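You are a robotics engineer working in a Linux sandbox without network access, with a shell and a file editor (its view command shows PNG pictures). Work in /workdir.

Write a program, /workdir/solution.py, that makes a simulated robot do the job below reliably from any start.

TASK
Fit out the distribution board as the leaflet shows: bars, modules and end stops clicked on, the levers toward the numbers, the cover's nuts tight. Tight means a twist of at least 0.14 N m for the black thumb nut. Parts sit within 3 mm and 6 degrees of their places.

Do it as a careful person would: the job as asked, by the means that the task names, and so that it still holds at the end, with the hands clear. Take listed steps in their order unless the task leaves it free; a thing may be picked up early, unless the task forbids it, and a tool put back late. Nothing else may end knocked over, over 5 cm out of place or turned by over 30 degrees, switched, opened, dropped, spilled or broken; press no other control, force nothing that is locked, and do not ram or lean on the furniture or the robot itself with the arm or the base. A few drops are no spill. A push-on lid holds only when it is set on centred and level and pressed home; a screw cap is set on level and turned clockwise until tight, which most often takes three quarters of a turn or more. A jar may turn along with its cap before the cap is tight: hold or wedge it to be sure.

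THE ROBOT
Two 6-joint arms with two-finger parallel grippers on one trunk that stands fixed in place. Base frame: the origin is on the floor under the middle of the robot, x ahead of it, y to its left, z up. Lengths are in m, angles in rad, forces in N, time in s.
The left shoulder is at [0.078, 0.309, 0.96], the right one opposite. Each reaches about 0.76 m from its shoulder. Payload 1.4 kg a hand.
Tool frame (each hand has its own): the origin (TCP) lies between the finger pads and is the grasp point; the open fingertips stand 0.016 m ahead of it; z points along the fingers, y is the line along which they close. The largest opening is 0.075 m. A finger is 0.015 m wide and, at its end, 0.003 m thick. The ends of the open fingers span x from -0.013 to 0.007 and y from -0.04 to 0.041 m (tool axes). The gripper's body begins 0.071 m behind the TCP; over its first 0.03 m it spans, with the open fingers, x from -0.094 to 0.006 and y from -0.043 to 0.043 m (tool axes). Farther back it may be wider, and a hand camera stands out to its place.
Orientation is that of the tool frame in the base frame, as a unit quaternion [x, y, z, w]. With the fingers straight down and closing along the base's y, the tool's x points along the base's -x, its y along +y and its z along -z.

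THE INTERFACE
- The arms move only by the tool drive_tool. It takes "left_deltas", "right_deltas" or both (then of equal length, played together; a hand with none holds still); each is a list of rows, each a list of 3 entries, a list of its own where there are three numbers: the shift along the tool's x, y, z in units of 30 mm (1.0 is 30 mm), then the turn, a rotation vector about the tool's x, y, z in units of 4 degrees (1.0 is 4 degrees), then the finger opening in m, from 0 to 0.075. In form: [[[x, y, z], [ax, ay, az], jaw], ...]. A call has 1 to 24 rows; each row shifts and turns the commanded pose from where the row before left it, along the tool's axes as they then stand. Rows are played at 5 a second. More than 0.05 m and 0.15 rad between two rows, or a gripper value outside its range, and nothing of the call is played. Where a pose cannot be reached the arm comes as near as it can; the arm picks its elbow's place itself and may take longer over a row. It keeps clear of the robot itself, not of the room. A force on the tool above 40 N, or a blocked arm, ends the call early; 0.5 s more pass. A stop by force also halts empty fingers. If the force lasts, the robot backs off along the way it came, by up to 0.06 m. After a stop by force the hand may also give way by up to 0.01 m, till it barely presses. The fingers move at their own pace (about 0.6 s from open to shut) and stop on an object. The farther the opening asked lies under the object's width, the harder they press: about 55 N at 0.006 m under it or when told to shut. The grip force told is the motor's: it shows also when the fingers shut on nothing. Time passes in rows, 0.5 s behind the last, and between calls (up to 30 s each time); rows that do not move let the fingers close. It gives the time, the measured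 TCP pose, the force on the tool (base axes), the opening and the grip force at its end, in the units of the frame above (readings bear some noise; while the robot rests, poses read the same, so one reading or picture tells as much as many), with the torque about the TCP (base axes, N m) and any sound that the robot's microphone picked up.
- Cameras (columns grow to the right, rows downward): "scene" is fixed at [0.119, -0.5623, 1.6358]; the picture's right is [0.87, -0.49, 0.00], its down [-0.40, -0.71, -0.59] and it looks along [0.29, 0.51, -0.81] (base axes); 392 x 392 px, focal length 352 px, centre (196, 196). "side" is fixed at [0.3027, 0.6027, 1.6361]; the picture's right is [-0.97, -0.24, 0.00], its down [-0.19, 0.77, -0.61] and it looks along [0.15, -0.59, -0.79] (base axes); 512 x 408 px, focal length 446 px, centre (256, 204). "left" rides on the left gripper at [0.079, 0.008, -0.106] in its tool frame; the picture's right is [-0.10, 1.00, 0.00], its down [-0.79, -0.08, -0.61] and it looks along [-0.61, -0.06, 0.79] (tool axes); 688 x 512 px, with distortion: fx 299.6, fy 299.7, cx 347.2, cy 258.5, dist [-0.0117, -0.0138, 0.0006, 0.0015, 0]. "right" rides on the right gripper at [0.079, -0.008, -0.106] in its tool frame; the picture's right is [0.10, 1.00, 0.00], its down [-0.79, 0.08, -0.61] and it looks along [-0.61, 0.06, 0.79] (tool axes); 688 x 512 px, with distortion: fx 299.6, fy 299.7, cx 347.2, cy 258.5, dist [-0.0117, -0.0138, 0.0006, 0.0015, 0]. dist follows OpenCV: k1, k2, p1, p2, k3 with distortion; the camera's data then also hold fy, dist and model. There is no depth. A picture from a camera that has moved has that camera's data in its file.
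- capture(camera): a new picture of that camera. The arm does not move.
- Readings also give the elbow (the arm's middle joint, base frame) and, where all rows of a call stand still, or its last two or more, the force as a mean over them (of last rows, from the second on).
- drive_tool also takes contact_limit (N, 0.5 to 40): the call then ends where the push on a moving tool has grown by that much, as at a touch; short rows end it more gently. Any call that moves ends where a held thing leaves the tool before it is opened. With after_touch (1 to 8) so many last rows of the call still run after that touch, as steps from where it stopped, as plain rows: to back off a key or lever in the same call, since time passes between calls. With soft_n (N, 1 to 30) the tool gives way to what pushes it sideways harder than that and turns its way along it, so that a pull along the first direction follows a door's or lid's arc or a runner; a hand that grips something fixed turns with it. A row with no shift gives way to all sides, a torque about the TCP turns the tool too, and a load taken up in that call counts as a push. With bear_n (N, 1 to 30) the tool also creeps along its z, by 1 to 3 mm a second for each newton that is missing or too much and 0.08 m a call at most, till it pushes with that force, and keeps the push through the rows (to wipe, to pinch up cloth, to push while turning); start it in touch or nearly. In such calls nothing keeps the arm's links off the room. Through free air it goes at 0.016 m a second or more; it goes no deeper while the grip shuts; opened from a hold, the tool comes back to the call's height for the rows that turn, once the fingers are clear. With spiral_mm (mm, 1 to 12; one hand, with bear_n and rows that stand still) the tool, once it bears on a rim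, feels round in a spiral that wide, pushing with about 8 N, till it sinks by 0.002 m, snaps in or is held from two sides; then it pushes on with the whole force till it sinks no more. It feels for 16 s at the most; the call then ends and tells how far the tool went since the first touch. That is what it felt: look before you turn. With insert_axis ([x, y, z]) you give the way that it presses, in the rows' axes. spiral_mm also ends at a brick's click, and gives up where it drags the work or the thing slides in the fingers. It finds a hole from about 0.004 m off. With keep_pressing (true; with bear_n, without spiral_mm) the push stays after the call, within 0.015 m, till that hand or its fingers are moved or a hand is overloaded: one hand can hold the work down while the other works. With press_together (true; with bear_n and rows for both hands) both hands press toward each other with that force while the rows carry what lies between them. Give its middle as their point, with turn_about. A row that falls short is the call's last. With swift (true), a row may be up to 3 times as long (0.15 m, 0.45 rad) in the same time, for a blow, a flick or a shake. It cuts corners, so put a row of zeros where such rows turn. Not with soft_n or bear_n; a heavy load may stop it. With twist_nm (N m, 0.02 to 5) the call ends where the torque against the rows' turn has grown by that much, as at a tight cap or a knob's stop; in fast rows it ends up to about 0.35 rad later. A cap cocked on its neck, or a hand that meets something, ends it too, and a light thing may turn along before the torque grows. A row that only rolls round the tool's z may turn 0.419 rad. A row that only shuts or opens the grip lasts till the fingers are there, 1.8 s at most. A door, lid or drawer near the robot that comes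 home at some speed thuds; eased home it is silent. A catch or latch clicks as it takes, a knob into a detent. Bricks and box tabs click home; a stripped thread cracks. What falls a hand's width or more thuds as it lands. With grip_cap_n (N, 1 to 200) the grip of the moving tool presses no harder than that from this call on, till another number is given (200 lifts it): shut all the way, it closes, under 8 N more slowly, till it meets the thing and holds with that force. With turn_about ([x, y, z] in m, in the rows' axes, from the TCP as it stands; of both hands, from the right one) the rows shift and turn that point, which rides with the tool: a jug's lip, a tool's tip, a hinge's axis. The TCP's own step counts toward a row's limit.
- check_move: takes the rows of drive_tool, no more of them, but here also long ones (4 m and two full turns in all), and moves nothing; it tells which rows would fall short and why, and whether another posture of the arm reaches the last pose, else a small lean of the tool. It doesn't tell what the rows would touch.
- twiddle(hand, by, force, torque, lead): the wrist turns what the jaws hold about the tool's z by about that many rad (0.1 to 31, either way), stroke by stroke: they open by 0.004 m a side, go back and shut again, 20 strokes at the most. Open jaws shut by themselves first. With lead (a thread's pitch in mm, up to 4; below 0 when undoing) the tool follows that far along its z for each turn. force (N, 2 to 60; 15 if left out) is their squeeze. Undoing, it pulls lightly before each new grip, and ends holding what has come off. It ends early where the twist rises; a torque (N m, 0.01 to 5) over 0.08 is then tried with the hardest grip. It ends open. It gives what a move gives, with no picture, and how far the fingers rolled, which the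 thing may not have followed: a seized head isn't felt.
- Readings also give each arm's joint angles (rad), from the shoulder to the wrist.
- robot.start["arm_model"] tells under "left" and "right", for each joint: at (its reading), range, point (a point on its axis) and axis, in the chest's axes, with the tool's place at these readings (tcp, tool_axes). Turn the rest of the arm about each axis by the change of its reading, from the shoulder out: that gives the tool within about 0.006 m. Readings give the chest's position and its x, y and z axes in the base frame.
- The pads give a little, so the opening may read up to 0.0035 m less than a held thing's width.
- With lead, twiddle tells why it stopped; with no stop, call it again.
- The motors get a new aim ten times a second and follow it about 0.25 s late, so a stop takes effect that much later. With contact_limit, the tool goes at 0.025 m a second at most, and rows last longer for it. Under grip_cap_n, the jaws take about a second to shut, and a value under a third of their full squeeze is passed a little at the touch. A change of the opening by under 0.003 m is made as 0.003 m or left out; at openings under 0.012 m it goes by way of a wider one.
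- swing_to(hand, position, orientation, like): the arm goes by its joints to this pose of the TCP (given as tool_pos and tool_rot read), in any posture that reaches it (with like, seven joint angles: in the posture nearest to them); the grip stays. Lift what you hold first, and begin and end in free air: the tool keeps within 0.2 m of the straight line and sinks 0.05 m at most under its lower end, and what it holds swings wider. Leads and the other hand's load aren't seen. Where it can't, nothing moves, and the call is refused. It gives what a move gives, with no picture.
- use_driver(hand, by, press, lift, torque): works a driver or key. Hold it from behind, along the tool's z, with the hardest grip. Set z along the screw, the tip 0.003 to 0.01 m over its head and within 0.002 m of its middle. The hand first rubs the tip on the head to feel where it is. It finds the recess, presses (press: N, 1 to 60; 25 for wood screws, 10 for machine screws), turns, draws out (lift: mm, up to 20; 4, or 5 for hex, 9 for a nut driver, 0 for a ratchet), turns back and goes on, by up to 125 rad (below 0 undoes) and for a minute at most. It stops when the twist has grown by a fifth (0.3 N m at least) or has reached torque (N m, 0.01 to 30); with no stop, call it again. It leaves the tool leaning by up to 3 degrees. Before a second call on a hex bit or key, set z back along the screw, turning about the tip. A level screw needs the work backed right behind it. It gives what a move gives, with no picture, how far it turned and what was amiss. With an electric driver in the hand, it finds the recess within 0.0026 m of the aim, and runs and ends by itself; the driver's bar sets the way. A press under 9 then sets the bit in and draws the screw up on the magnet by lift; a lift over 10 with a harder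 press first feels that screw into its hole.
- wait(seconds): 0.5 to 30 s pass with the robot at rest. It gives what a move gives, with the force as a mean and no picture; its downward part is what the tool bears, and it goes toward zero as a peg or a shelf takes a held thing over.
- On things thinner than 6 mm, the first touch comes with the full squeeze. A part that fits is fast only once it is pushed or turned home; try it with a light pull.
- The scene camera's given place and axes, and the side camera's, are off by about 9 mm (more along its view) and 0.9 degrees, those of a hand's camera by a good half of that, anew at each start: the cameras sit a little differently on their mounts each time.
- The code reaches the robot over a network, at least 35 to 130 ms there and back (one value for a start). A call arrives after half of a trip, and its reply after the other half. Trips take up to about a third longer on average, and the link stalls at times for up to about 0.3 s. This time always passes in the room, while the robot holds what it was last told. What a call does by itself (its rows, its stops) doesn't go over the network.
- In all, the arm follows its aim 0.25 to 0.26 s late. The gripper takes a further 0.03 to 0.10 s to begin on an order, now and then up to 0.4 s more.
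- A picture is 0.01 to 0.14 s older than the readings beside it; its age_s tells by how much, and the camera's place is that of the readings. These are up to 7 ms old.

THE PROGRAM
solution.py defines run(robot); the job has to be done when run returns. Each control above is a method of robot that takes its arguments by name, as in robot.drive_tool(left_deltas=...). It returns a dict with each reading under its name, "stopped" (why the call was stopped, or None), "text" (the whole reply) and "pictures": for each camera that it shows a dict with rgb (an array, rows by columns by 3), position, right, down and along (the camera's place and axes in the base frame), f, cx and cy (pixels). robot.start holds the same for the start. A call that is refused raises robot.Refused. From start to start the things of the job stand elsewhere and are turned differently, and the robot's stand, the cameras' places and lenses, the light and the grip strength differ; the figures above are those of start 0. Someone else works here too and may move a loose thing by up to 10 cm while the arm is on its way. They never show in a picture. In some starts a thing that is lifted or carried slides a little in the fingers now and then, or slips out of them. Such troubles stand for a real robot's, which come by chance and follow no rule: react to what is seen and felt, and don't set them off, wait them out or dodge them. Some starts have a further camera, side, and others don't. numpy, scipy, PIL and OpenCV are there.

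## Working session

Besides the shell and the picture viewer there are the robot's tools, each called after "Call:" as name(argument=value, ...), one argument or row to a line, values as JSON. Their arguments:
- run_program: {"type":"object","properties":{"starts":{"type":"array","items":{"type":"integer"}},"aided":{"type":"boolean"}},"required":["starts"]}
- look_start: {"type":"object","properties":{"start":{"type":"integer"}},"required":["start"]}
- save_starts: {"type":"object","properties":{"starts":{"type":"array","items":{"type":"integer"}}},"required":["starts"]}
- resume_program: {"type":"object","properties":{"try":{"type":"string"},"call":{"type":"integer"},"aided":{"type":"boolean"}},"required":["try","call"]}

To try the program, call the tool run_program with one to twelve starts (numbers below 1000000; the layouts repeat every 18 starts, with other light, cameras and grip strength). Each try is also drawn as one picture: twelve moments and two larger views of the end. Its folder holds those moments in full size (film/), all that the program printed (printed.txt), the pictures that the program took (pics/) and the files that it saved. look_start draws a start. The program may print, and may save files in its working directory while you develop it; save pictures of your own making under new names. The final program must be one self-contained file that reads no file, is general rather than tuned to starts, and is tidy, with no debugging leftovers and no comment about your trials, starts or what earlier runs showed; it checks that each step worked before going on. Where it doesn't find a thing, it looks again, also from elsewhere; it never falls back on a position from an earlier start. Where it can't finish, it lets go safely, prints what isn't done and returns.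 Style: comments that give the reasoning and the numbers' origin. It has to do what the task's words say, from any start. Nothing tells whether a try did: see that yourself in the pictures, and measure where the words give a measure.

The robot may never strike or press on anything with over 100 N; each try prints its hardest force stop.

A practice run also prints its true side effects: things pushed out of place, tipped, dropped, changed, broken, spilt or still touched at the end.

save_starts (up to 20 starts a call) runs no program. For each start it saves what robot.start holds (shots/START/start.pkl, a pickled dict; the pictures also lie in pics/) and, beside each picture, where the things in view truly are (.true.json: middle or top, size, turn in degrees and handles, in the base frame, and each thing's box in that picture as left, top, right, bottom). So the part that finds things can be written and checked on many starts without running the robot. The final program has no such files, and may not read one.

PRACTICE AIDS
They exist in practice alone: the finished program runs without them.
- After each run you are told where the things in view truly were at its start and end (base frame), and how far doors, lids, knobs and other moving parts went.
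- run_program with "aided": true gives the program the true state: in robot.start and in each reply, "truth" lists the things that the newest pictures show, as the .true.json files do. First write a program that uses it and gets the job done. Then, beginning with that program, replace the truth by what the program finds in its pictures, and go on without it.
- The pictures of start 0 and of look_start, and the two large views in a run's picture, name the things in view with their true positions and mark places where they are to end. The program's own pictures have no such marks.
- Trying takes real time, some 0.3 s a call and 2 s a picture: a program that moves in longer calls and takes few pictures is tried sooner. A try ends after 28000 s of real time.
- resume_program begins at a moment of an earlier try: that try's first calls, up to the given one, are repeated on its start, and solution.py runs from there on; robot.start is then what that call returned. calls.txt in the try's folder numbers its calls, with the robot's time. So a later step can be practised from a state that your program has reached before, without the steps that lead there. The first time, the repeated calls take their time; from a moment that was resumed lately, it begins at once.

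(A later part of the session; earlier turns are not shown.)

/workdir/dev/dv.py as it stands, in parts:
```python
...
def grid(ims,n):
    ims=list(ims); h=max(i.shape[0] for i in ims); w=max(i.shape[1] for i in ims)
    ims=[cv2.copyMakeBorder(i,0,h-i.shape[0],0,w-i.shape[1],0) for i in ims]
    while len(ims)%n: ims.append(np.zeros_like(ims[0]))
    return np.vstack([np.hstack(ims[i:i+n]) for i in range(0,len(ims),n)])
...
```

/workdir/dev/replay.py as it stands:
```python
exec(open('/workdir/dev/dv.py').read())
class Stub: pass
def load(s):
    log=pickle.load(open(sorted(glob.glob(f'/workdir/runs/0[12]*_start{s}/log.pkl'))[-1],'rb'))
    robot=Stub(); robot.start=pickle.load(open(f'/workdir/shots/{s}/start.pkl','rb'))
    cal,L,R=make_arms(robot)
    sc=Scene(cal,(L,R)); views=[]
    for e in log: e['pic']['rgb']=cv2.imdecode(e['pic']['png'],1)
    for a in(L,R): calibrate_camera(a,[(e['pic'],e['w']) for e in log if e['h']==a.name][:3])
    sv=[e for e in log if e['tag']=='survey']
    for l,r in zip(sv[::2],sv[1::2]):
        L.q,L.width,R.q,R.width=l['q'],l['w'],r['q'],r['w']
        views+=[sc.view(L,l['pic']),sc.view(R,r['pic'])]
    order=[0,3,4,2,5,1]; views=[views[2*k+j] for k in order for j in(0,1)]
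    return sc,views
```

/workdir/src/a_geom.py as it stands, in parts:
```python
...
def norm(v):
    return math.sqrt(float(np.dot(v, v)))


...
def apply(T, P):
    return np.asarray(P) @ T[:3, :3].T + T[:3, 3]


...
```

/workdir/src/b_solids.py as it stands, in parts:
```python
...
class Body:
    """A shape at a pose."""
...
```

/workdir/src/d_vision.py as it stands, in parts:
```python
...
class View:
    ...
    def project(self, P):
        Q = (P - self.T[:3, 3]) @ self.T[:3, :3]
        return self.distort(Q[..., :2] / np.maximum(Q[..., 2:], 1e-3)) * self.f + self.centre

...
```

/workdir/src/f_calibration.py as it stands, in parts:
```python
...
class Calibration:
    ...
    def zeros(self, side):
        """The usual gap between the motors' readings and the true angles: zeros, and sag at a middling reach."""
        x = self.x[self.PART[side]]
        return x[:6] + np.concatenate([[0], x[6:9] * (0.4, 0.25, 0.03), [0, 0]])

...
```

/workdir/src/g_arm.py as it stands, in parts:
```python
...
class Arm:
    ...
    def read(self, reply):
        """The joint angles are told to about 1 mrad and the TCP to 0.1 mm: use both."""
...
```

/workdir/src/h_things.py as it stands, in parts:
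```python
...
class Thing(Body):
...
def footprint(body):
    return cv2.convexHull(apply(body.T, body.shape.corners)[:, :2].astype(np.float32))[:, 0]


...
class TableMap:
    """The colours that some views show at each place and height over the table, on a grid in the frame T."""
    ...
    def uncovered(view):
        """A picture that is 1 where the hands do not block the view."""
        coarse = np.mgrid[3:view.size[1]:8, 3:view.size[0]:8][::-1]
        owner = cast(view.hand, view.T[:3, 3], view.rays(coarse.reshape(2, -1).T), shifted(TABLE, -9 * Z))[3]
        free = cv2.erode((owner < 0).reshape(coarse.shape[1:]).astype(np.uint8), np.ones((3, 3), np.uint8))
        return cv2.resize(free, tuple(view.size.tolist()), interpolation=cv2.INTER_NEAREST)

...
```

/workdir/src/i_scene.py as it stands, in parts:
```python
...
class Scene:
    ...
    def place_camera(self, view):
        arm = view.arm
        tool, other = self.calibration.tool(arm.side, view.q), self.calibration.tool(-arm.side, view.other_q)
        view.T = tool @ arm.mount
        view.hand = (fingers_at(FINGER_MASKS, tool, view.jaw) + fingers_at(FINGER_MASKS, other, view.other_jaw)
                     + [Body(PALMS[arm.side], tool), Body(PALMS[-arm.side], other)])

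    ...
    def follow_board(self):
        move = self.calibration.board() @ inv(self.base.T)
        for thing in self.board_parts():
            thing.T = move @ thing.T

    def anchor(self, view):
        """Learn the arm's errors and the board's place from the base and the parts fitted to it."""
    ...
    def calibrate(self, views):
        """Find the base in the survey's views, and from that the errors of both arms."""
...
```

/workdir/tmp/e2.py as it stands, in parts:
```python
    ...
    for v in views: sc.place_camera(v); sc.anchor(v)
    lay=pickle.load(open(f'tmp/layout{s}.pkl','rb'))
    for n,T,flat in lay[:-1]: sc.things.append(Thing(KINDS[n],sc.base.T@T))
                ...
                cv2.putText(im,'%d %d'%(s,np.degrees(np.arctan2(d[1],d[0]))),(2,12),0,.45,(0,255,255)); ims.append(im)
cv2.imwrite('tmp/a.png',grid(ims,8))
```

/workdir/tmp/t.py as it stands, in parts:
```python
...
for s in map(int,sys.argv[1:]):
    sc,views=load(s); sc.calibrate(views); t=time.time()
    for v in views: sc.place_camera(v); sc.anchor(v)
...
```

Call:
run_program(
  starts=[10,11,12,13,14,15,16,17],
)

```text
start 10: the program ran to its end; ended at 22 s after 24 calls; force stops 0; side effects: none; picture: runs/026_start10/film.png
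truly, at the start (base frame, m): black cable entry middle [0.539, 0.339, 0.751], turned -157.0 degrees; black cable entry middle [0.39, -0.407, 0.751], turned 16.0 degrees; copper busbar middle [0.385, 0.003, 0.75], turned 74.0 degrees; board cover middle [0.675, -0.031, 0.771], turned -92.0 degrees; wide red main switch middle [0.412, 0.317, 0.758], turned -144.0 degrees; wide black leakage breaker middle [0.668, -0.305, 0.758], turned 89.0 degrees; yellow band breaker middle [0.577, 0.149, 0.778], turned -88.0 degrees; blue band breaker middle [0.439, 0.221, 0.778], turned -78.0 degrees; blue band breaker middle [0.533, -0.293, 0.778], turned -90.0 degrees; red band breaker middle [0.377, -0.224, 0.778], turned -102.0 degrees; green band breaker middle [0.587, 0.235, 0.778], turned -65.0 degrees; red band breaker middle [0.42, 0.144, 0.778], turned -91.0 degrees; green band breaker middle [0.365, -0.321, 0.778], turned -118.0 degrees; plain blank module middle [0.582, -0.382, 0.775], turned -101.0 degrees; grey end stop middle [0.708, 0.269, 0.745], turned -76.0 degrees; black thumb nut middle [0.298, 0.146, 0.747], turned -84.0 degrees
truly, at the end (base frame, m): black cable entry middle [0.539, 0.339, 0.751], turned -157.0 degrees; black cable entry middle [0.39, -0.407, 0.751], turned 16.0 degrees; copper busbar middle [0.385, 0.003, 0.75], turned 74.0 degrees; board cover middle [0.675, -0.031, 0.771], turned -92.0 degrees; wide red main switch middle [0.412, 0.317, 0.758], turned -144.0 degrees; wide black leakage breaker middle [0.668, -0.305, 0.758], turned 89.0 degrees; yellow band breaker middle [0.577, 0.149, 0.778], turned -88.0 degrees; blue band breaker middle [0.439, 0.221, 0.778], turned -78.0 degrees; blue band breaker middle [0.533, -0.293,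 0.778], turned -90.0 degrees; red band breaker middle [0.377, -0.224, 0.778], turned -102.0 degrees; green band breaker middle [0.587, 0.235, 0.778], turned -65.0 degrees; red band breaker middle [0.42, 0.144, 0.778], turned -91.0 degrees; green band breaker middle [0.365, -0.321, 0.778], turned -118.0 degrees; plain blank module middle [0.582, -0.382, 0.775], turned -101.0 degrees; grey end stop middle [0.708, 0.269, 0.745], turned -76.0 degrees; black thumb nut middle [0.298, 0.146, 0.747], turned -84.0 degrees

start 11: the program ran to its end; ended at 22 s after 24 calls; force stops 0; side effects: none; picture: runs/026_start11/film.png
truly, at the start (base frame, m): black cable entry middle [0.698, 0.19, 0.751], turned 124.0 degrees; black cable entry middle [0.478, -0.363, 0.751], turned 86.0 degrees; copper busbar middle [0.35, -0.04, 0.755], turned -90.0 degrees; board cover middle [0.67, -0.038, 0.771], turned -89.0 degrees; wide red main switch middle [0.326, 0.3, 0.758], turned -175.0 degrees; wide black leakage breaker middle [0.61, -0.351, 0.758], turned 119.0 degrees; yellow band breaker middle [0.536, 0.161, 0.778], turned -108.0 degrees; blue band breaker middle [0.405, 0.203, 0.778], turned -80.0 degrees; blue band breaker middle [0.573, -0.289, 0.778], turned -91.0 degrees; red band breaker middle [0.425, -0.238, 0.778], turned -83.0 degrees; green band breaker middle [0.527, 0.243, 0.778], turned -94.0 degrees; red band breaker middle [0.416, 0.151, 0.778], turned -100.0 degrees; green band breaker middle [0.444, -0.291, 0.778], turned -95.0 degrees; plain blank module middle [0.334, -0.331, 0.749], turned -134.0 degrees; grey end stop middle [0.423, 0.363, 0.745], turned 1.0 degrees; black thumb nut middle [0.493, 0.342, 0.747], turned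 -53.0 degrees
truly, at the end (base frame, m): black cable entry middle [0.698, 0.19, 0.751], turned 124.0 degrees; black cable entry middle [0.478, -0.363, 0.751], turned 86.0 degrees; copper busbar middle [0.35, -0.04, 0.755], turned -90.0 degrees; board cover middle [0.67, -0.038, 0.771], turned -89.0 degrees; wide red main switch middle [0.326, 0.3, 0.758], turned -175.0 degrees; wide black leakage breaker middle [0.61, -0.351, 0.758], turned 119.0 degrees; yellow band breaker middle [0.536, 0.161, 0.778], turned -108.0 degrees; blue band breaker middle [0.405, 0.203, 0.778], turned -80.0 degrees; blue band breaker middle [0.573, -0.289, 0.778], turned -91.0 degrees; red band breaker middle [0.425, -0.238, 0.778], turned -83.0 degrees; green band breaker middle [0.527, 0.243, 0.778], turned -94.0 degrees; red band breaker middle [0.416, 0.151, 0.778], turned -100.0 degrees; green band breaker middle [0.444, -0.291, 0.778], turned -95.0 degrees; plain blank module middle [0.334, -0.331, 0.749], turned -134.0 degrees; grey end stop middle [0.423, 0.363, 0.745], turned 1.0 degrees; black thumb nut middle [0.493, 0.342, 0.747], turned -53.0 degrees

start 12: the program ran to its end; ended at 22 s after 24 calls; force stops 0; side effects: none; picture: runs/026_start12/film.png
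truly, at the start (base frame, m): black cable entry middle [0.417, 0.271, 0.751], turned 177.0 degrees; black cable entry middle [0.707, -0.274, 0.751], turned -149.0 degrees; copper busbar middle [0.35, -0.04, 0.755], turned -90.0 degrees; board cover middle [0.668, -0.031, 0.771], turned -86.0 degrees; wide red main switch middle [0.309, 0.291, 0.758], turned -9.0 degrees; wide black leakage breaker middle [0.391, -0.381, 0.758], turned -51.0 degrees; yellow band breaker middle [0.538, 0.168, 0.778], turned -84.0 degrees; blue band breaker middle [0.428, 0.219, 0.778], turned -105.0 degrees; blue band breaker middle [0.546, -0.233, 0.778], turned -68.0 degrees; red band breaker middle [0.446, -0.247, 0.778], turned -93.0 degrees; green band breaker middle [0.555, 0.226, 0.778], turned -99.0 degrees; red band breaker middle [0.426, 0.161, 0.778], turned -88.0 degrees; green band breaker middle [0.444, -0.284, 0.778], turned -87.0 degrees; plain blank module middle [0.558, -0.331, 0.749], turned -52.0 degrees; grey end stop middle [0.678, 0.309, 0.745], turned 100.0 degrees; black thumb nut middle [0.356, 0.204, 0.747], turned 12.0 degrees
truly, at the end (base frame, m): black cable entry middle [0.417, 0.271, 0.751], turned 177.0 degrees; black cable entry middle [0.707, -0.274, 0.751], turned -149.0 degrees; copper busbar middle [0.35, -0.04, 0.755], turned -90.0 degrees; board cover middle [0.668, -0.031, 0.771], turned -86.0 degrees; wide red main switch middle [0.309, 0.291, 0.758], turned -9.0 degrees; wide black leakage breaker middle [0.391, -0.381, 0.758], turned -51.0 degrees; yellow band breaker middle [0.538, 0.168, 0.778], turned -84.0 degrees; blue band breaker middle [0.428, 0.219, 0.778], turned -105.0 degrees; blue band breaker middle [0.546, -0.233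, 0.778], turned -68.0 degrees; red band breaker middle [0.446, -0.247, 0.778], turned -93.0 degrees; green band breaker middle [0.555, 0.226, 0.778], turned -99.0 degrees; red band breaker middle [0.426, 0.161, 0.778], turned -88.0 degrees; green band breaker middle [0.444, -0.284, 0.778], turned -87.0 degrees; plain blank module middle [0.558, -0.331, 0.749], turned -52.0 degrees; grey end stop middle [0.678, 0.309, 0.745], turned 100.0 degrees; black thumb nut middle [0.356, 0.204, 0.747], turned 12.0 degrees

start 13: the program ran to its end; ended at 21 s after 24 calls; force stops 0; side effects: none; picture: runs/026_start13/film.png
truly, at the start (base frame, m): black cable entry middle [0.629, 0.179, 0.751], turned 105.0 degrees; black cable entry middle [0.647, -0.359, 0.751], turned 116.0 degrees; copper busbar middle [0.437, 0.124, 0.743], turned -180.0 degrees; board cover middle [0.678, -0.04, 0.771], turned -90.0 degrees; wide red main switch middle [0.713, 0.192, 0.758], turned 18.0 degrees; wide black leakage breaker middle [0.51, -0.357, 0.758], turned 155.0 degrees; yellow band breaker middle [0.534, 0.157, 0.778], turned -86.0 degrees; blue band breaker middle [0.393, 0.217, 0.778], turned -99.0 degrees; blue band breaker middle [0.532, -0.268, 0.778], turned -95.0 degrees; red band breaker middle [0.414, -0.213, 0.778], turned -93.0 degrees; green band breaker middle [0.522, 0.244, 0.778], turned -85.0 degrees; red band breaker middle [0.404, 0.151, 0.778], turned -74.0 degrees; green band breaker middle [0.428, -0.29, 0.778], turned -92.0 degrees; plain blank module middle [0.603, -0.264, 0.775], turned 1.0 degrees; grey end stop middle [0.527, 0.352, 0.745], turned -33.0 degrees; black thumb nut middle [0.606, 0.324, 0.747], turned -135.0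 degrees
truly, at the end (base frame, m): black cable entry middle [0.629, 0.179, 0.751], turned 105.0 degrees; black cable entry middle [0.647, -0.359, 0.751], turned 116.0 degrees; copper busbar middle [0.437, 0.124, 0.743], turned -180.0 degrees; board cover middle [0.678, -0.04, 0.771], turned -90.0 degrees; wide red main switch middle [0.713, 0.192, 0.758], turned 18.0 degrees; wide black leakage breaker middle [0.51, -0.357, 0.758], turned 155.0 degrees; yellow band breaker middle [0.534, 0.157, 0.778], turned -86.0 degrees; blue band breaker middle [0.393, 0.217, 0.778], turned -99.0 degrees; blue band breaker middle [0.532, -0.268, 0.778], turned -95.0 degrees; red band breaker middle [0.414, -0.213, 0.778], turned -93.0 degrees; green band breaker middle [0.522, 0.244, 0.778], turned -85.0 degrees; red band breaker middle [0.404, 0.151, 0.778], turned -74.0 degrees; green band breaker middle [0.428, -0.29, 0.778], turned -92.0 degrees; plain blank module middle [0.603, -0.264, 0.775], turned 1.0 degrees; grey end stop middle [0.527, 0.352, 0.745], turned -33.0 degrees; black thumb nut middle [0.606, 0.324, 0.747], turned -135.0 degrees

start 14: the program ran to its end; ended at 24 s after 24 calls; force stops 0; side effects: none; picture: runs/026_start14/film.png
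truly, at the start (base frame, m): black cable entry middle [0.35, 0.311, 0.751], turned 126.0 degrees; black cable entry middle [0.535, -0.368, 0.751], turned -76.0 degrees; copper busbar middle [0.3, -0.081, 0.743], turned -95.0 degrees; board cover middle [0.67, -0.051, 0.771], turned -88.0 degrees; wide red main switch middle [0.535, 0.374, 0.758], turned -7.0 degrees; wide black leakage breaker middle [0.658, -0.353, 0.758], turned 0.0 degrees; yellow band breaker middle [0.547, 0.14, 0.778], turned -102.0 degrees; blue band breaker middle [0.397, 0.247, 0.778], turned -111.0 degrees; blue band breaker middle [0.544, -0.29, 0.778], turned -94.0 degrees; red band breaker middle [0.408, -0.211, 0.778], turned -100.0 degrees; green band breaker middle [0.547, 0.209, 0.778], turned -103.0 degrees; red band breaker middle [0.435, 0.163, 0.778], turned -73.0 degrees; green band breaker middle [0.443, -0.276, 0.778], turned -66.0 degrees; plain blank module middle [0.545, -0.235, 0.775], turned -92.0 degrees; grey end stop middle [0.637, 0.199, 0.745], turned -122.0 degrees; black thumb nut middle [0.439, 0.397, 0.747], turned 118.0 degrees
truly, at the end (base frame, m): black cable entry middle [0.35, 0.311, 0.751], turned 126.0 degrees; black cable entry middle [0.535, -0.368, 0.751], turned -76.0 degrees; copper busbar middle [0.3, -0.081, 0.743], turned -95.0 degrees; board cover middle [0.67, -0.051, 0.771], turned -88.0 degrees; wide red main switch middle [0.535, 0.374, 0.758], turned -7.0 degrees; wide black leakage breaker middle [0.658, -0.353, 0.758], turned 0.0 degrees; yellow band breaker middle [0.547, 0.14, 0.778], turned -102.0 degrees; blue band breaker middle [0.397, 0.247, 0.778], turned -111.0 degrees; blue band breaker middle [0.544, -0.29, 0.778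], turned -94.0 degrees; red band breaker middle [0.408, -0.211, 0.778], turned -100.0 degrees; green band breaker middle [0.547, 0.209, 0.778], turned -103.0 degrees; red band breaker middle [0.435, 0.163, 0.778], turned -73.0 degrees; green band breaker middle [0.443, -0.276, 0.778], turned -66.0 degrees; plain blank module middle [0.545, -0.235, 0.775], turned -92.0 degrees; grey end stop middle [0.637, 0.199, 0.745], turned -122.0 degrees; black thumb nut middle [0.439, 0.397, 0.747], turned 118.0 degrees

start 15: the program ran to its end; ended at 21 s after 24 calls; force stops 0; side effects: none; picture: runs/026_start15/film.png
truly, at the start (base frame, m): black cable entry middle [0.524, 0.325, 0.751], turned -3.0 degrees; black cable entry middle [0.659, -0.326, 0.751], turned 147.0 degrees; copper busbar middle [0.35, 0.01, 0.755], turned -90.0 degrees; board cover middle [0.67, 0.026, 0.771], turned -86.0 degrees; wide red main switch middle [0.703, 0.251, 0.758], turned -23.0 degrees; wide black leakage breaker middle [0.573, -0.285, 0.758], turned 112.0 degrees; yellow band breaker middle [0.549, 0.221, 0.778], turned -94.0 degrees; blue band breaker middle [0.444, 0.271, 0.778], turned -91.0 degrees; blue band breaker middle [0.647, -0.19, 0.778], turned -73.0 degrees; red band breaker middle [0.368, -0.187, 0.778], turned -93.0 degrees; green band breaker middle [0.547, 0.28, 0.778], turned -106.0 degrees; red band breaker middle [0.445, 0.216, 0.778], turned -76.0 degrees; green band breaker middle [0.5, -0.208, 0.778], turned -96.0 degrees; plain blank module middle [0.441, -0.344, 0.749], turned 177.0 degrees; grey end stop middle [0.556, 0.385, 0.745], turned 114.0 degrees; black thumb nut middle [0.385, 0.323, 0.747], turned 81.0 degrees
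truly, at the end (base frame, m): black cable entry middle [0.524, 0.325, 0.751], turned -3.0 degrees; black cable entry middle [0.659, -0.326, 0.751], turned 147.0 degrees; copper busbar middle [0.35, 0.01, 0.755], turned -90.0 degrees; board cover middle [0.67, 0.026, 0.771], turned -86.0 degrees; wide red main switch middle [0.703, 0.251, 0.758], turned -23.0 degrees; wide black leakage breaker middle [0.573, -0.285, 0.758], turned 112.0 degrees; yellow band breaker middle [0.549, 0.221, 0.778], turned -94.0 degrees; blue band breaker middle [0.444, 0.271, 0.778], turned -91.0 degrees; blue band breaker middle [0.647, -0.19, 0.778], turned -73.0 degrees; red band breaker middle [0.368, -0.187, 0.778], turned -93.0 degrees; green band breaker middle [0.547, 0.28, 0.778], turned -106.0 degrees; red band breaker middle [0.445, 0.216, 0.778], turned -76.0 degrees; green band breaker middle [0.5, -0.208, 0.778], turned -96.0 degrees; plain blank module middle [0.441, -0.344, 0.749], turned 177.0 degrees; grey end stop middle [0.556, 0.385, 0.745], turned 114.0 degrees; black thumb nut middle [0.385, 0.323, 0.747], turned 81.0 degrees

start 16: the program ran to its end; ended at 23 s after 24 calls; force stops 0; side effects: none; picture: runs/026_start16/film.png
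truly, at the start (base frame, m): black cable entry middle [0.696, 0.343, 0.751], turned -38.0 degrees; black cable entry middle [0.46, -0.254, 0.751], turned -107.0 degrees; copper busbar middle [0.35, 0.01, 0.755], turned -90.0 degrees; board cover middle [0.688, 0.011, 0.771], turned -90.0 degrees; wide red main switch middle [0.517, 0.393, 0.758], turned -176.0 degrees; wide black leakage breaker middle [0.575, -0.304, 0.758], turned -60.0 degrees; yellow band breaker middle [0.588, 0.189, 0.778], turned -96.0 degrees; blue band breaker middle [0.564, 0.298, 0.778], turned -93.0 degrees; blue band breaker middle [0.545, -0.24, 0.778], turned -89.0 degrees; red band breaker middle [0.425, -0.194, 0.778], turned -91.0 degrees; green band breaker middle [0.473, 0.251, 0.778], turned -105.0 degrees; red band breaker middle [0.412, 0.198, 0.778], turned -100.0 degrees; green band breaker middle [0.382, -0.264, 0.778], turned -90.0 degrees; plain blank module middle [0.527, -0.177, 0.749], turned 153.0 degrees; grey end stop middle [0.679, 0.224, 0.745], turned 99.0 degrees; black thumb nut middle [0.357, 0.326, 0.747], turned 121.0 degrees
truly, at the end (base frame, m): black cable entry middle [0.696, 0.343, 0.751], turned -38.0 degrees; black cable entry middle [0.46, -0.254, 0.751], turned -107.0 degrees; copper busbar middle [0.35, 0.01, 0.755], turned -90.0 degrees; board cover middle [0.688, 0.011, 0.771], turned -90.0 degrees; wide red main switch middle [0.517, 0.393, 0.758], turned -176.0 degrees; wide black leakage breaker middle [0.575, -0.304, 0.758], turned -60.0 degrees; yellow band breaker middle [0.588, 0.189, 0.778], turned -96.0 degrees; blue band breaker middle [0.564, 0.298, 0.778], turned -93.0 degrees; blue band breaker middle [0.545, -0.24, 0.778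], turned -89.0 degrees; red band breaker middle [0.425, -0.194, 0.778], turned -91.0 degrees; green band breaker middle [0.473, 0.251, 0.778], turned -105.0 degrees; red band breaker middle [0.412, 0.198, 0.778], turned -100.0 degrees; green band breaker middle [0.382, -0.264, 0.778], turned -90.0 degrees; plain blank module middle [0.527, -0.177, 0.749], turned 153.0 degrees; grey end stop middle [0.679, 0.224, 0.745], turned 99.0 degrees; black thumb nut middle [0.357, 0.326, 0.747], turned 121.0 degrees

start 17: the program ran to its end; ended at 22 s after 24 calls; force stops 0; side effects: none; picture: runs/026_start17/film.png
truly, at the start (base frame, m): black cable entry middle [0.343, 0.105, 0.751], turned -138.0 degrees; black cable entry middle [0.446, -0.351, 0.751], turned 168.0 degrees; copper busbar middle [0.523, 0.006, 0.749], turned -85.0 degrees; board cover middle [0.676, -0.031, 0.771], turned -89.0 degrees; wide red main switch middle [0.747, 0.276, 0.758], turned 58.0 degrees; wide black leakage breaker middle [0.744, -0.324, 0.758], turned -104.0 degrees; yellow band breaker middle [0.578, 0.16, 0.778], turned -72.0 degrees; blue band breaker middle [0.443, 0.252, 0.778], turned -103.0 degrees; blue band breaker middle [0.542, -0.336, 0.778], turned -88.0 degrees; red band breaker middle [0.477, -0.242, 0.778], turned -76.0 degrees; green band breaker middle [0.603, 0.225, 0.778], turned -110.0 degrees; red band breaker middle [0.405, 0.172, 0.778], turned -111.0 degrees; green band breaker middle [0.438, -0.29, 0.778], turned -88.0 degrees; plain blank module middle [0.342, -0.359, 0.749], turned -132.0 degrees; grey end stop middle [0.603, 0.346, 0.745], turned -31.0 degrees; black thumb nut middle [0.333, 0.331, 0.747], turned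 -117.0 degrees
truly, at the end (base frame, m): black cable entry middle [0.343, 0.105, 0.751], turned -138.0 degrees; black cable entry middle [0.446, -0.351, 0.751], turned 168.0 degrees; copper busbar middle [0.523, 0.006, 0.749], turned -85.0 degrees; board cover middle [0.676, -0.031, 0.771], turned -89.0 degrees; wide red main switch middle [0.747, 0.276, 0.758], turned 58.0 degrees; wide black leakage breaker middle [0.744, -0.324, 0.758], turned -104.0 degrees; yellow band breaker middle [0.578, 0.16, 0.778], turned -72.0 degrees; blue band breaker middle [0.443, 0.252, 0.778], turned -103.0 degrees; blue band breaker middle [0.542, -0.336, 0.778], turned -88.0 degrees; red band breaker middle [0.477, -0.242, 0.778], turned -76.0 degrees; green band breaker middle [0.603, 0.225, 0.778], turned -110.0 degrees; red band breaker middle [0.405, 0.172, 0.778], turned -111.0 degrees; green band breaker middle [0.438, -0.29, 0.778], turned -88.0 degrees; plain blank module middle [0.342, -0.359, 0.749], turned -132.0 degrees; grey end stop middle [0.603, 0.346, 0.745], turned -31.0 degrees; black thumb nut middle [0.333, 0.331, 0.747], turned -117.0 degrees
```

```bash
cd /workdir; ls -d runs/*/log.pkl; sed -i "s|runs/01\[123\]_start{s}/log.pkl|runs/0[12]*_start{s}/log.pkl|" dev/replay.py; (python tmp/t.py 10 11 12 13 > tmp/o1 2>&1 & python tmp/t.py 14 15 16 17 > tmp/o2 2>&1; wait); cat tmp/o1 tmp/o2
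```

```text
runs/004_start0/log.pkl
runs/005_start0/log.pkl
runs/006_start0/log.pkl
runs/011_start0/log.pkl
runs/012_start1/log.pkl
runs/012_start2/log.pkl
runs/012_start3/log.pkl
runs/012_start4/log.pkl
runs/012_start5/log.pkl
runs/012_start6/log.pkl
runs/012_start7/log.pkl
runs/012_start8/log.pkl
runs/012_start9/log.pkl
runs/026_start10/log.pkl
runs/026_start11/log.pkl
runs/026_start12/log.pkl
runs/026_start13/log.pkl
runs/026_start14/log.pkl
runs/026_start15/log.pkl
runs/026_start16/log.pkl
runs/026_start17/log.pkl
10 39s bubar:1.26 thnut:1.17 MISSING [] [-0.206 -0.38 ] [-134.776    0.125]
   scale 1.000 [('plain blank module', 'blue breaker', array([-49.3,  88.8,   3. ]))]
11 31s bubar:1.28 thnut:1.35 thnut:1.34 MISSING ['blue bar'] [-0.206 -0.38 ] [-135.179    1.234]
   scale 1.001 []
12 43s bubar:1.27 grbar:1.12 leker_:0.96 thnut:1.33 match_:1.13 MISSING [] [-0.206 -0.38 ] [-134.888    0.825]
   scale 1.002 [('wide red main switch', 'leakage breaker', array([14.1,  1.5, -0.2])), ('wide black leakage breaker', 'end stop', array([ 72.4,  43.2, -13. ]))]
13 22s bubar_:1.17 blule:1.15 thnut:1.25 MISSING [] [-0.206 -0.38 ] [-135.224    1.22 ]
   scale 1.000 [('plain blank module', 'blue breaker', array([-71.3,  -3.8,   3. ]))]
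14 23s thnut:1.35 thnut:1.27 MISSING [] [-0.206 -0.38 ] [-135.102    0.754]
   scale 1.001 []
15 31s thnut:1.31 thnut:1.07 MISSING [] [-0.206 -0.382] [-136.656    1.105]
   scale 1.000 []
16 31s bubar:1.21 thnut:1.34 MISSING ['blue bar'] [-0.206 -0.382] [-134.963    0.909]
   scale 1.000 []
17 31s bubar_:1.32 thnut:1.29 MISSING [] [-0.206 -0.38 ] [-135.251    1.298]
   scale 1.000 []
```

```bash
cd /workdir; sed -i "s|runs/0\[12\]\*_start{s}/log.pkl|runs/0[12][126]_start{s}/log.pkl|" dev/replay.py; cat > tmp/prep.py <<'EOF'
exec(open('dev/replay.py').read())
# cache calibrated scenes
for s in map(int,sys.argv[1:]):
    sc,views=load(s); sc.calibrate(views)
    for v in views: sc.place_camera(v); sc.anchor(v)
    pickle.dump((sc.calibration.x,sc.calibration.P,[(v.T,v.hand[0].T) for v in views]),open(f'tmp/cal{s}.pkl','wb'))
EOF
cat > tmp/e3.py <<'EOF'
exec(open('dev/replay.py').read())
ims=[]
for s in map(int,sys.argv[1:]):
    sc,views=load(s); sc.calibrate(views)
    for v in views: sc.place_camera(v); sc.anchor(v)
    lay=pickle.load(open(f'tmp/layout{s}.pkl','rb'))
    things=[Thing(KINDS[n],sc.base.T@T) for n,T,flat in lay[:-1]]
    xs=np.arange(0.32,-0.25,-0.0013); ys=np.arange(0.5,-0.45,-0.0013)
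    P=apply(sc.base.T,np.stack(np.broadcast_arrays(xs[:,None],ys[None,:],0.012),-1)); best=np.zeros(P.shape[:2]); im=np.zeros(P.shape,'u1')
    for v in views:
        uv=v.project(P).astype('f4'); ray=P-v.T[:3,3]; d=np.linalg.norm(ray,axis=2); w=(ray[...,2]/d)**4/d*cv2.remap(TableMap.uncovered(v),uv,None,cv2.INTER_NEAREST)*(ray@v.T[:3,2]>.5*d)
        m=w>best; best[m]=w[m]; im[m]=cv2.remap(v.rgb[...,::-1].copy(),uv,None,cv2.INTER_LINEAR)[m]
    for t in things:
        f=footprint(Body(t.shape,inv(sc.base.T)@t.T)); px=np.c_[(0.5-f[:,1])/.0013,(0.32-f[:,0])/.0013].astype('i4'); cv2.polylines(im,[px],True,(255,0,255),1)
        cv2.putText(im,t.kind.name[:2]+t.kind.name[-3:],tuple(px.mean(0).astype(int)-[15,0]),0,0.35,(0,255,255))
    cv2.putText(im,str(s),(5,20),0,0.7,(0,0,255),2); ims.append(im)
cv2.imwrite('tmp/a.png',grid(ims,2))
EOF
python tmp/e3.py 10 11 12 13 16
```

```text
(no output)
```

View /workdir/tmp/a.png

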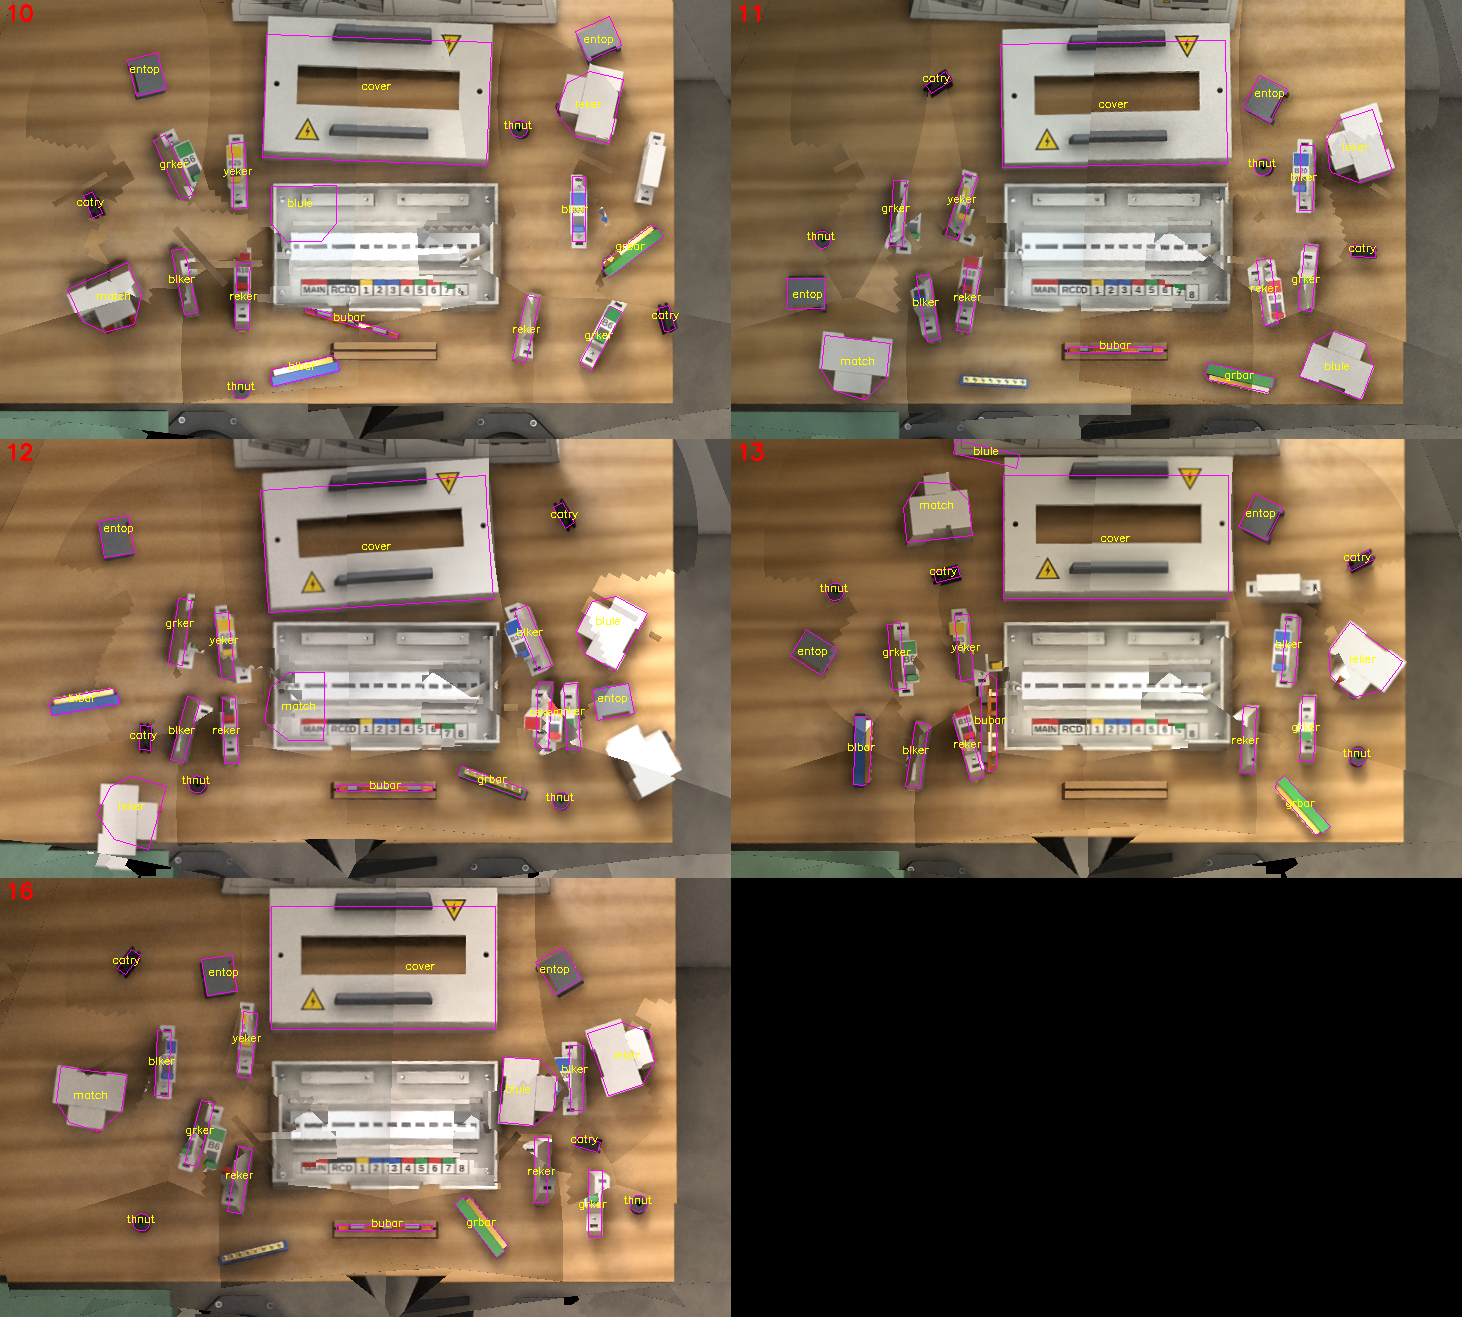

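```bash
cd /workdir; cat >> dev/replay.py <<'EOF'
def ready(s):
    """calibrated scene and views, cached"""
    sc,views=load(s); f=f'/workdir/tmp/cal{s}.pkl'
    if os.path.exists(f):
        sc.calibration.x,sc.calibration.P,sc.calibration.seen_at,Ts=pickle.load(open(f,'rb')); sc.follow_board()
        for v,T in zip(views,Ts):
            sc.place_camera(v); m=T@inv(v.T); v.T=T; v.hand=[Body(b.shape,m@b.T) for b in v.hand]
    else:
        sc.calibrate(views)
        for v in views: sc.place_camera(v); sc.anchor(v)
        pickle.dump((sc.calibration.x,sc.calibration.P,sc.calibration.seen_at,[v.T for v in views]),open(f,'wb'))
    return sc,views
EOF
sed -i 's/    sc,views=load(s); sc.calibrate(views); t=time.time()/    sc,views=ready(s); t=time.time()/; /^    for v in views: sc.place_camera(v); sc.anchor(v)$/d' tmp/t.py
(python tmp/t.py 10 | grep -E "^blank|MISS" > tmp/o1;  python tmp/t.py 13 | grep -E "^blank|MISS" >> tmp/o1) & (python tmp/t.py 11 | grep -E "^(blue|green) bar|MISS" > tmp/o2; python tmp/t.py 12 | grep -E "^(main|leak)|MISS" >> tmp/o2); wait; cat tmp/o1 tmp/o2
```

```text
blank module 0 0.95 0.67 [0.733 0.119 0.775] [0. 0. 1.]
blank module 0 0.84 0.56 [0.745 0.131 0.775] [0. 0. 1.]
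blank module 0 0.92 0.71 [ 0.751 -0.217  0.775] [0. 0. 1.]
blank module 0 0.90 0.71 [0.749 0.131 0.775] [0. 0. 1.]
blank module 0 0.80 0.49 [0.745 0.135 0.775] [0. 0. 1.]
blank module 1 0.97 1.33 [0.412 0.32  0.749] [-0.  1.  0.]
blank module 1 0.91 0.98 [0.402 0.321 0.749] [0. 1. 0.]
blank module 1 0.91 1.00 [0.402 0.313 0.749] [0. 1. 0.]
blank module 1 0.93 1.39 [ 0.664 -0.311  0.749] [-0.  1. -0.]
blank module 1 0.91 1.06 [ 0.663 -0.312  0.749] [0. 1. 0.]
blank module 1 0.89 1.01 [ 0.659 -0.312  0.749] [0. 1. 0.]
blank module 1 0.81 0.00 [0.749 0.063 0.749] [0. 1. 0.]
blank module 1 0.72 0.00 [0.749 0.063 0.749] [0. 1. 0.]
blank module 1 0.72 0.00 [0.749 0.071 0.749] [0. 1. 0.]
blank module 0 0.95 0.67 [0.733 0.119 0.775] [0. 0. 1.]
blank module 0 0.84 0.56 [0.745 0.131 0.775] [0. 0. 1.]
blank module 0 0.92 0.71 [ 0.751 -0.217  0.775] [0. 0. 1.]
blank module 0 0.90 0.71 [0.749 0.131 0.775] [0. 0. 1.]
blank module 0 0.80 0.49 [0.745 0.135 0.775] [0. 0. 1.]
blank module 1 0.84 1.42 [0.517 0.062 0.782] [-0.022  0.987 -0.161]
blank module 1 0.75 1.13 [0.525 0.065 0.772] [0. 1. 0.]
blank module 1 0.82 1.34 [0.439 0.071 0.821] [ 0.357  0.933 -0.038]
blank module 1 0.75 1.09 [0.421 0.073 0.758] [0. 1. 0.]
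blank module 1 0.74 1.06 [0.433 0.085 0.78 ] [-0.     0.906 -0.423]
blank module 1 0.81 1.28 [ 0.426 -0.144  0.774] [-0.009  0.867 -0.498]
blank module 1 0.76 1.12 [ 0.428 -0.158  0.775] [-0.227  0.847 -0.481]
blank module 1 0.74 0.95 [ 0.432 -0.146  0.82 ] [-0.04   0.994  0.097]
10 39s bubar:1.26 thnut:1.17 MISSING [] [-0.206 -0.38 ] [-134.776    0.125]
blank module 0 0.92 0.60 [0.765 0.128 0.775] [0. 0. 1.]
blank module 0 0.82 0.91 [0.757 0.112 0.775] [0. 0. 1.]
blank module 0 0.81 0.73 [0.777 0.128 0.775] [0. 0. 1.]
blank module 0 0.91 0.68 [0.749 0.108 0.775] [0. 0. 1.]
blank module 0 0.82 0.98 [0.757 0.108 0.775] [0. 0. 1.]
blank module 0 0.90 1.15 [0.795 0.128 0.775] [-0.  0.  1.]
blank module 1 0.96 1.22 [ 0.525 -0.362  0.749] [ 0.  1. -0.]
blank module 1 0.90 1.03 [ 0.531 -0.356  0.749] [0. 1. 0.]
blank module 1 0.88 1.07 [ 0.527 -0.36   0.749] [0. 1. 0.]
blank module 1 0.96 1.40 [0.719 0.193 0.749] [-0.  1. -0.]
blank module 1 0.93 1.04 [0.721 0.184 0.749] [0. 1. 0.]
blank module 1 0.93 1.13 [0.726 0.186 0.749] [-0.  1.  0.]
blank module 1 0.84 0.00 [0.769 0.056 0.749] [0. 1. 0.]
blank module 1 0.76 0.00 [0.769 0.06  0.749] [0. 1. 0.]
blank module 1 0.74 0.00 [0.769 0.052 0.749] [0. 1. 0.]
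13 23s bubar_:1.17 blule:1.15 thnut:1.25 MISSING [] [-0.206 -0.38 ] [-135.224    1.22 ]
blue bar 0 0.30 0.88 [0.306 0.127 0.751] [-0. -0.  1.]
blue bar 0 0.29 0.88 [0.306 0.127 0.751] [0. 0. 1.]
blue bar 0 0.26 0.52 [0.306 0.154 0.751] [ 0. -0.  1.]
blue bar -2 0.30 0.53 [0.313 0.128 0.746] [-1.  0.  0.]
blue bar -2 0.27 0.40 [0.31  0.153 0.746] [-1.  0.  0.]
blue bar -2 0.26 0.52 [0.302 0.111 0.746] [-1.  0. -0.]
green bar 0 0.48 0.77 [ 0.324 -0.193  0.75 ] [-0.  0.  1.]
green bar 0 0.48 0.64 [ 0.318 -0.195  0.75 ] [0. 0. 1.]
green bar 0 0.45 0.60 [ 0.317 -0.175  0.75 ] [0. 0. 1.]
green bar 0 0.42 0.60 [ 0.317 -0.175  0.75 ] [0. 0. 1.]
green bar 0 0.42 0.47 [ 0.321 -0.155  0.75 ] [0. 0. 1.]
green bar 0 0.40 0.56 [ 0.329 -0.159  0.75 ] [0. 0. 1.]
green bar -2 0.79 1.51 [ 0.32  -0.192  0.746] [-1.  0.  0.]
green bar -2 0.69 1.24 [ 0.324 -0.174  0.746] [-1.  0.  0.]
green bar -2 0.67 1.12 [ 0.316 -0.216  0.746] [-1.  0. -0.]
blue bar 0 0.30 0.88 [0.306 0.127 0.751] [-0. -0.  1.]
blue bar 0 0.29 0.88 [0.306 0.127 0.751] [0. 0. 1.]
blue bar 0 0.26 0.52 [0.306 0.154 0.751] [ 0. -0.  1.]
blue bar -2 0.30 0.53 [0.313 0.128 0.746] [-1.  0.  0.]
blue bar -2 0.27 0.40 [0.31  0.153 0.746] [-1.  0.  0.]
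blue bar -2 0.26 0.52 [0.302 0.111 0.746] [-1.  0. -0.]
11 31s bubar:1.28 thnut:1.35 thnut:1.34 MISSING ['blue bar'] [-0.206 -0.38 ] [-135.179    1.234]
main switch 0 0.55 0.53 [0.428 0.175 0.778] [0. 0. 1.]
main switch 0 0.50 0.44 [0.428 0.175 0.778] [0. 0. 1.]
main switch 0 0.53 0.43 [ 0.452 -0.232  0.778] [0. 0. 1.]
main switch 0 0.49 0.56 [ 0.456 -0.256  0.778] [0. 0. 1.]
main switch 0 0.48 0.51 [ 0.444 -0.264  0.778] [0. 0. 1.]
main switch 0 0.47 0.53 [ 0.448 -0.256  0.778] [0. 0. 1.]
main switch 1 0.90 0.83 [ 0.394 -0.377  0.758] [0. 1. 0.]
main switch 1 0.88 0.84 [ 0.394 -0.373  0.758] [0. 1. 0.]
main switch 1 0.88 0.89 [ 0.401 -0.365  0.758] [0. 1. 0.]
main switch 1 0.88 0.49 [ 0.448 -0.26   0.758] [0. 1. 0.]
main switch 1 0.85 0.48 [ 0.46  -0.26   0.758] [0. 1. 0.]
main switch 1 0.83 0.42 [ 0.448 -0.26   0.758] [0. 1. 0.]
main switch 1 0.88 1.05 [ 0.563 -0.322  0.758] [0. 1. 0.]
main switch 1 0.87 0.90 [ 0.565 -0.327  0.758] [0. 1. 0.]
main switch 1 0.84 0.75 [ 0.557 -0.327  0.758] [0. 1. 0.]
main switch -1 0.93 0.78 [ 0.381 -0.369  0.758] [ 0. -1.  0.]
main switch -1 0.93 0.80 [ 0.402 -0.377  0.758] [ 0. -1.  0.]
main switch -1 0.84 0.83 [ 0.409 -0.369  0.758] [ 0. -1.  0.]
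main switch -1 0.89 1.08 [ 0.563 -0.322  0.758] [-0. -1.  0.]
main switch -1 0.82 0.75 [ 0.545 -0.319  0.758] [ 0. -1.  0.]
main switch -1 0.79 0.66 [ 0.553 -0.311  0.758] [ 0. -1.  0.]
main switch -1 0.87 0.82 [0.319 0.294 0.758] [ 0. -1.  0.]
main switch -1 0.86 0.88 [0.323 0.29  0.758] [ 0. -1.  0.]
main switch -1 0.83 0.95 [0.323 0.294 0.758] [ 0. -1.  0.]
leakage breaker 0 0.65 0.61 [ 0.842 -0.421  0.778] [0. 0. 1.]
leakage breaker 0 0.64 0.67 [ 0.83  -0.421  0.778] [0. 0. 1.]
leakage breaker 0 0.62 0.62 [ 0.842 -0.421  0.778] [0. 0. 1.]
leakage breaker 0 0.64 0.62 [ 0.826 -0.409  0.778] [0. 0. 1.]
leakage breaker 0 0.60 0.58 [ 0.838 -0.401  0.778] [0. 0. 1.]
leakage breaker 0 0.60 0.62 [ 0.814 -0.417  0.778] [0. 0. 1.]
leakage breaker 0 0.64 0.63 [ 0.802 -0.413  0.778] [0. 0. 1.]
leakage breaker 0 0.59 0.58 [ 0.806 -0.405  0.778] [0. 0. 1.]
leakage breaker 0 0.58 0.62 [ 0.802 -0.409  0.778] [0. 0. 1.]
leakage breaker 1 0.90 0.92 [ 0.394 -0.377  0.758] [0. 1. 0.]
leakage breaker 1 0.88 0.90 [ 0.394 -0.373  0.758] [0. 1. 0.]
leakage breaker 1 0.88 0.89 [ 0.401 -0.365  0.758] [0. 1. 0.]
leakage breaker 1 0.88 0.49 [ 0.448 -0.26   0.758] [0. 1. 0.]
leakage breaker 1 0.85 0.49 [ 0.46  -0.26   0.758] [0. 1. 0.]
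leakage breaker 1 0.83 0.42 [ 0.448 -0.26   0.758] [0. 1. 0.]
leakage breaker 1 0.88 1.05 [ 0.563 -0.322  0.758] [0. 1. 0.]
leakage breaker 1 0.87 0.93 [ 0.565 -0.327  0.758] [0. 1. 0.]
leakage breaker 1 0.84 0.76 [ 0.557 -0.327  0.758] [0. 1. 0.]
leakage breaker -1 0.93 0.80 [ 0.381 -0.369  0.758] [ 0. -1.  0.]
leakage breaker -1 0.93 0.86 [ 0.402 -0.377  0.758] [ 0. -1.  0.]
leakage breaker -1 0.84 0.87 [ 0.409 -0.369  0.758] [ 0. -1.  0.]
leakage breaker -1 0.89 1.09 [ 0.563 -0.322  0.758] [-0. -1.  0.]
leakage breaker -1 0.82 0.76 [ 0.545 -0.319  0.758] [ 0. -1.  0.]
leakage breaker -1 0.79 0.71 [ 0.553 -0.311  0.758] [ 0. -1.  0.]
leakage breaker -1 0.87 0.86 [0.319 0.294 0.758] [ 0. -1.  0.]
leakage breaker -1 0.86 0.89 [0.323 0.29  0.758] [ 0. -1.  0.]
leakage breaker -1 0.83 0.96 [0.323 0.294 0.758] [ 0. -1.  0.]
main switch 0 0.55 0.53 [0.428 0.175 0.778] [0. 0. 1.]
main switch 0 0.50 0.44 [0.428 0.175 0.778] [0. 0. 1.]
main switch 0 0.53 0.43 [ 0.452 -0.232  0.778] [0. 0. 1.]
main switch 0 0.49 0.56 [ 0.456 -0.256  0.778] [0. 0. 1.]
main switch 0 0.48 0.50 [ 0.444 -0.264  0.778] [0. 0. 1.]
main switch 0 0.47 0.51 [ 0.448 -0.256  0.778] [0. 0. 1.]
main switch 1 0.90 0.83 [ 0.394 -0.377  0.758] [0. 1. 0.]
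main switch 1 0.88 0.84 [ 0.394 -0.373  0.758] [0. 1. 0.]
main switch 1 0.88 0.89 [ 0.401 -0.365  0.758] [0. 1. 0.]
main switch 1 0.88 0.49 [ 0.448 -0.26   0.758] [0. 1. 0.]
main switch 1 0.85 0.47 [ 0.46  -0.26   0.758] [0. 1. 0.]
main switch 1 0.83 0.42 [ 0.448 -0.26   0.758] [0. 1. 0.]
main switch 1 0.81 0.00 [0.745 0.087 0.758] [0. 1. 0.]
main switch 1 0.79 0.00 [0.745 0.091 0.758] [0. 1. 0.]
main switch 1 0.75 0.91 [0.745 0.095 0.758] [0. 1. 0.]
main switch -1 0.93 0.78 [ 0.381 -0.369  0.758] [ 0. -1.  0.]
main switch -1 0.93 0.80 [ 0.402 -0.377  0.758] [ 0. -1.  0.]
main switch -1 0.84 0.85 [ 0.409 -0.369  0.758] [ 0. -1.  0.]
main switch -1 0.89 0.97 [0.437 0.079 0.811] [-0.    -0.906 -0.423]
main switch -1 0.84 1.13 [0.459 0.08  0.786] [-0.142 -0.99   0.   ]
main switch -1 0.80 0.92 [0.417 0.059 0.791] [ 0.    -0.906 -0.423]
main switch -1 0.88 1.09 [ 0.432 -0.153  0.794] [ 0.003 -0.924 -0.382]
main switch -1 0.85 1.06 [ 0.455 -0.168  0.835] [-0.    -0.906 -0.423]
12 39s bubar:1.27 grbar:1.12 leker_:0.96 thnut:1.33 match_:1.13 MISSING [] [-0.206 -0.38 ] [-134.888    0.825]
```

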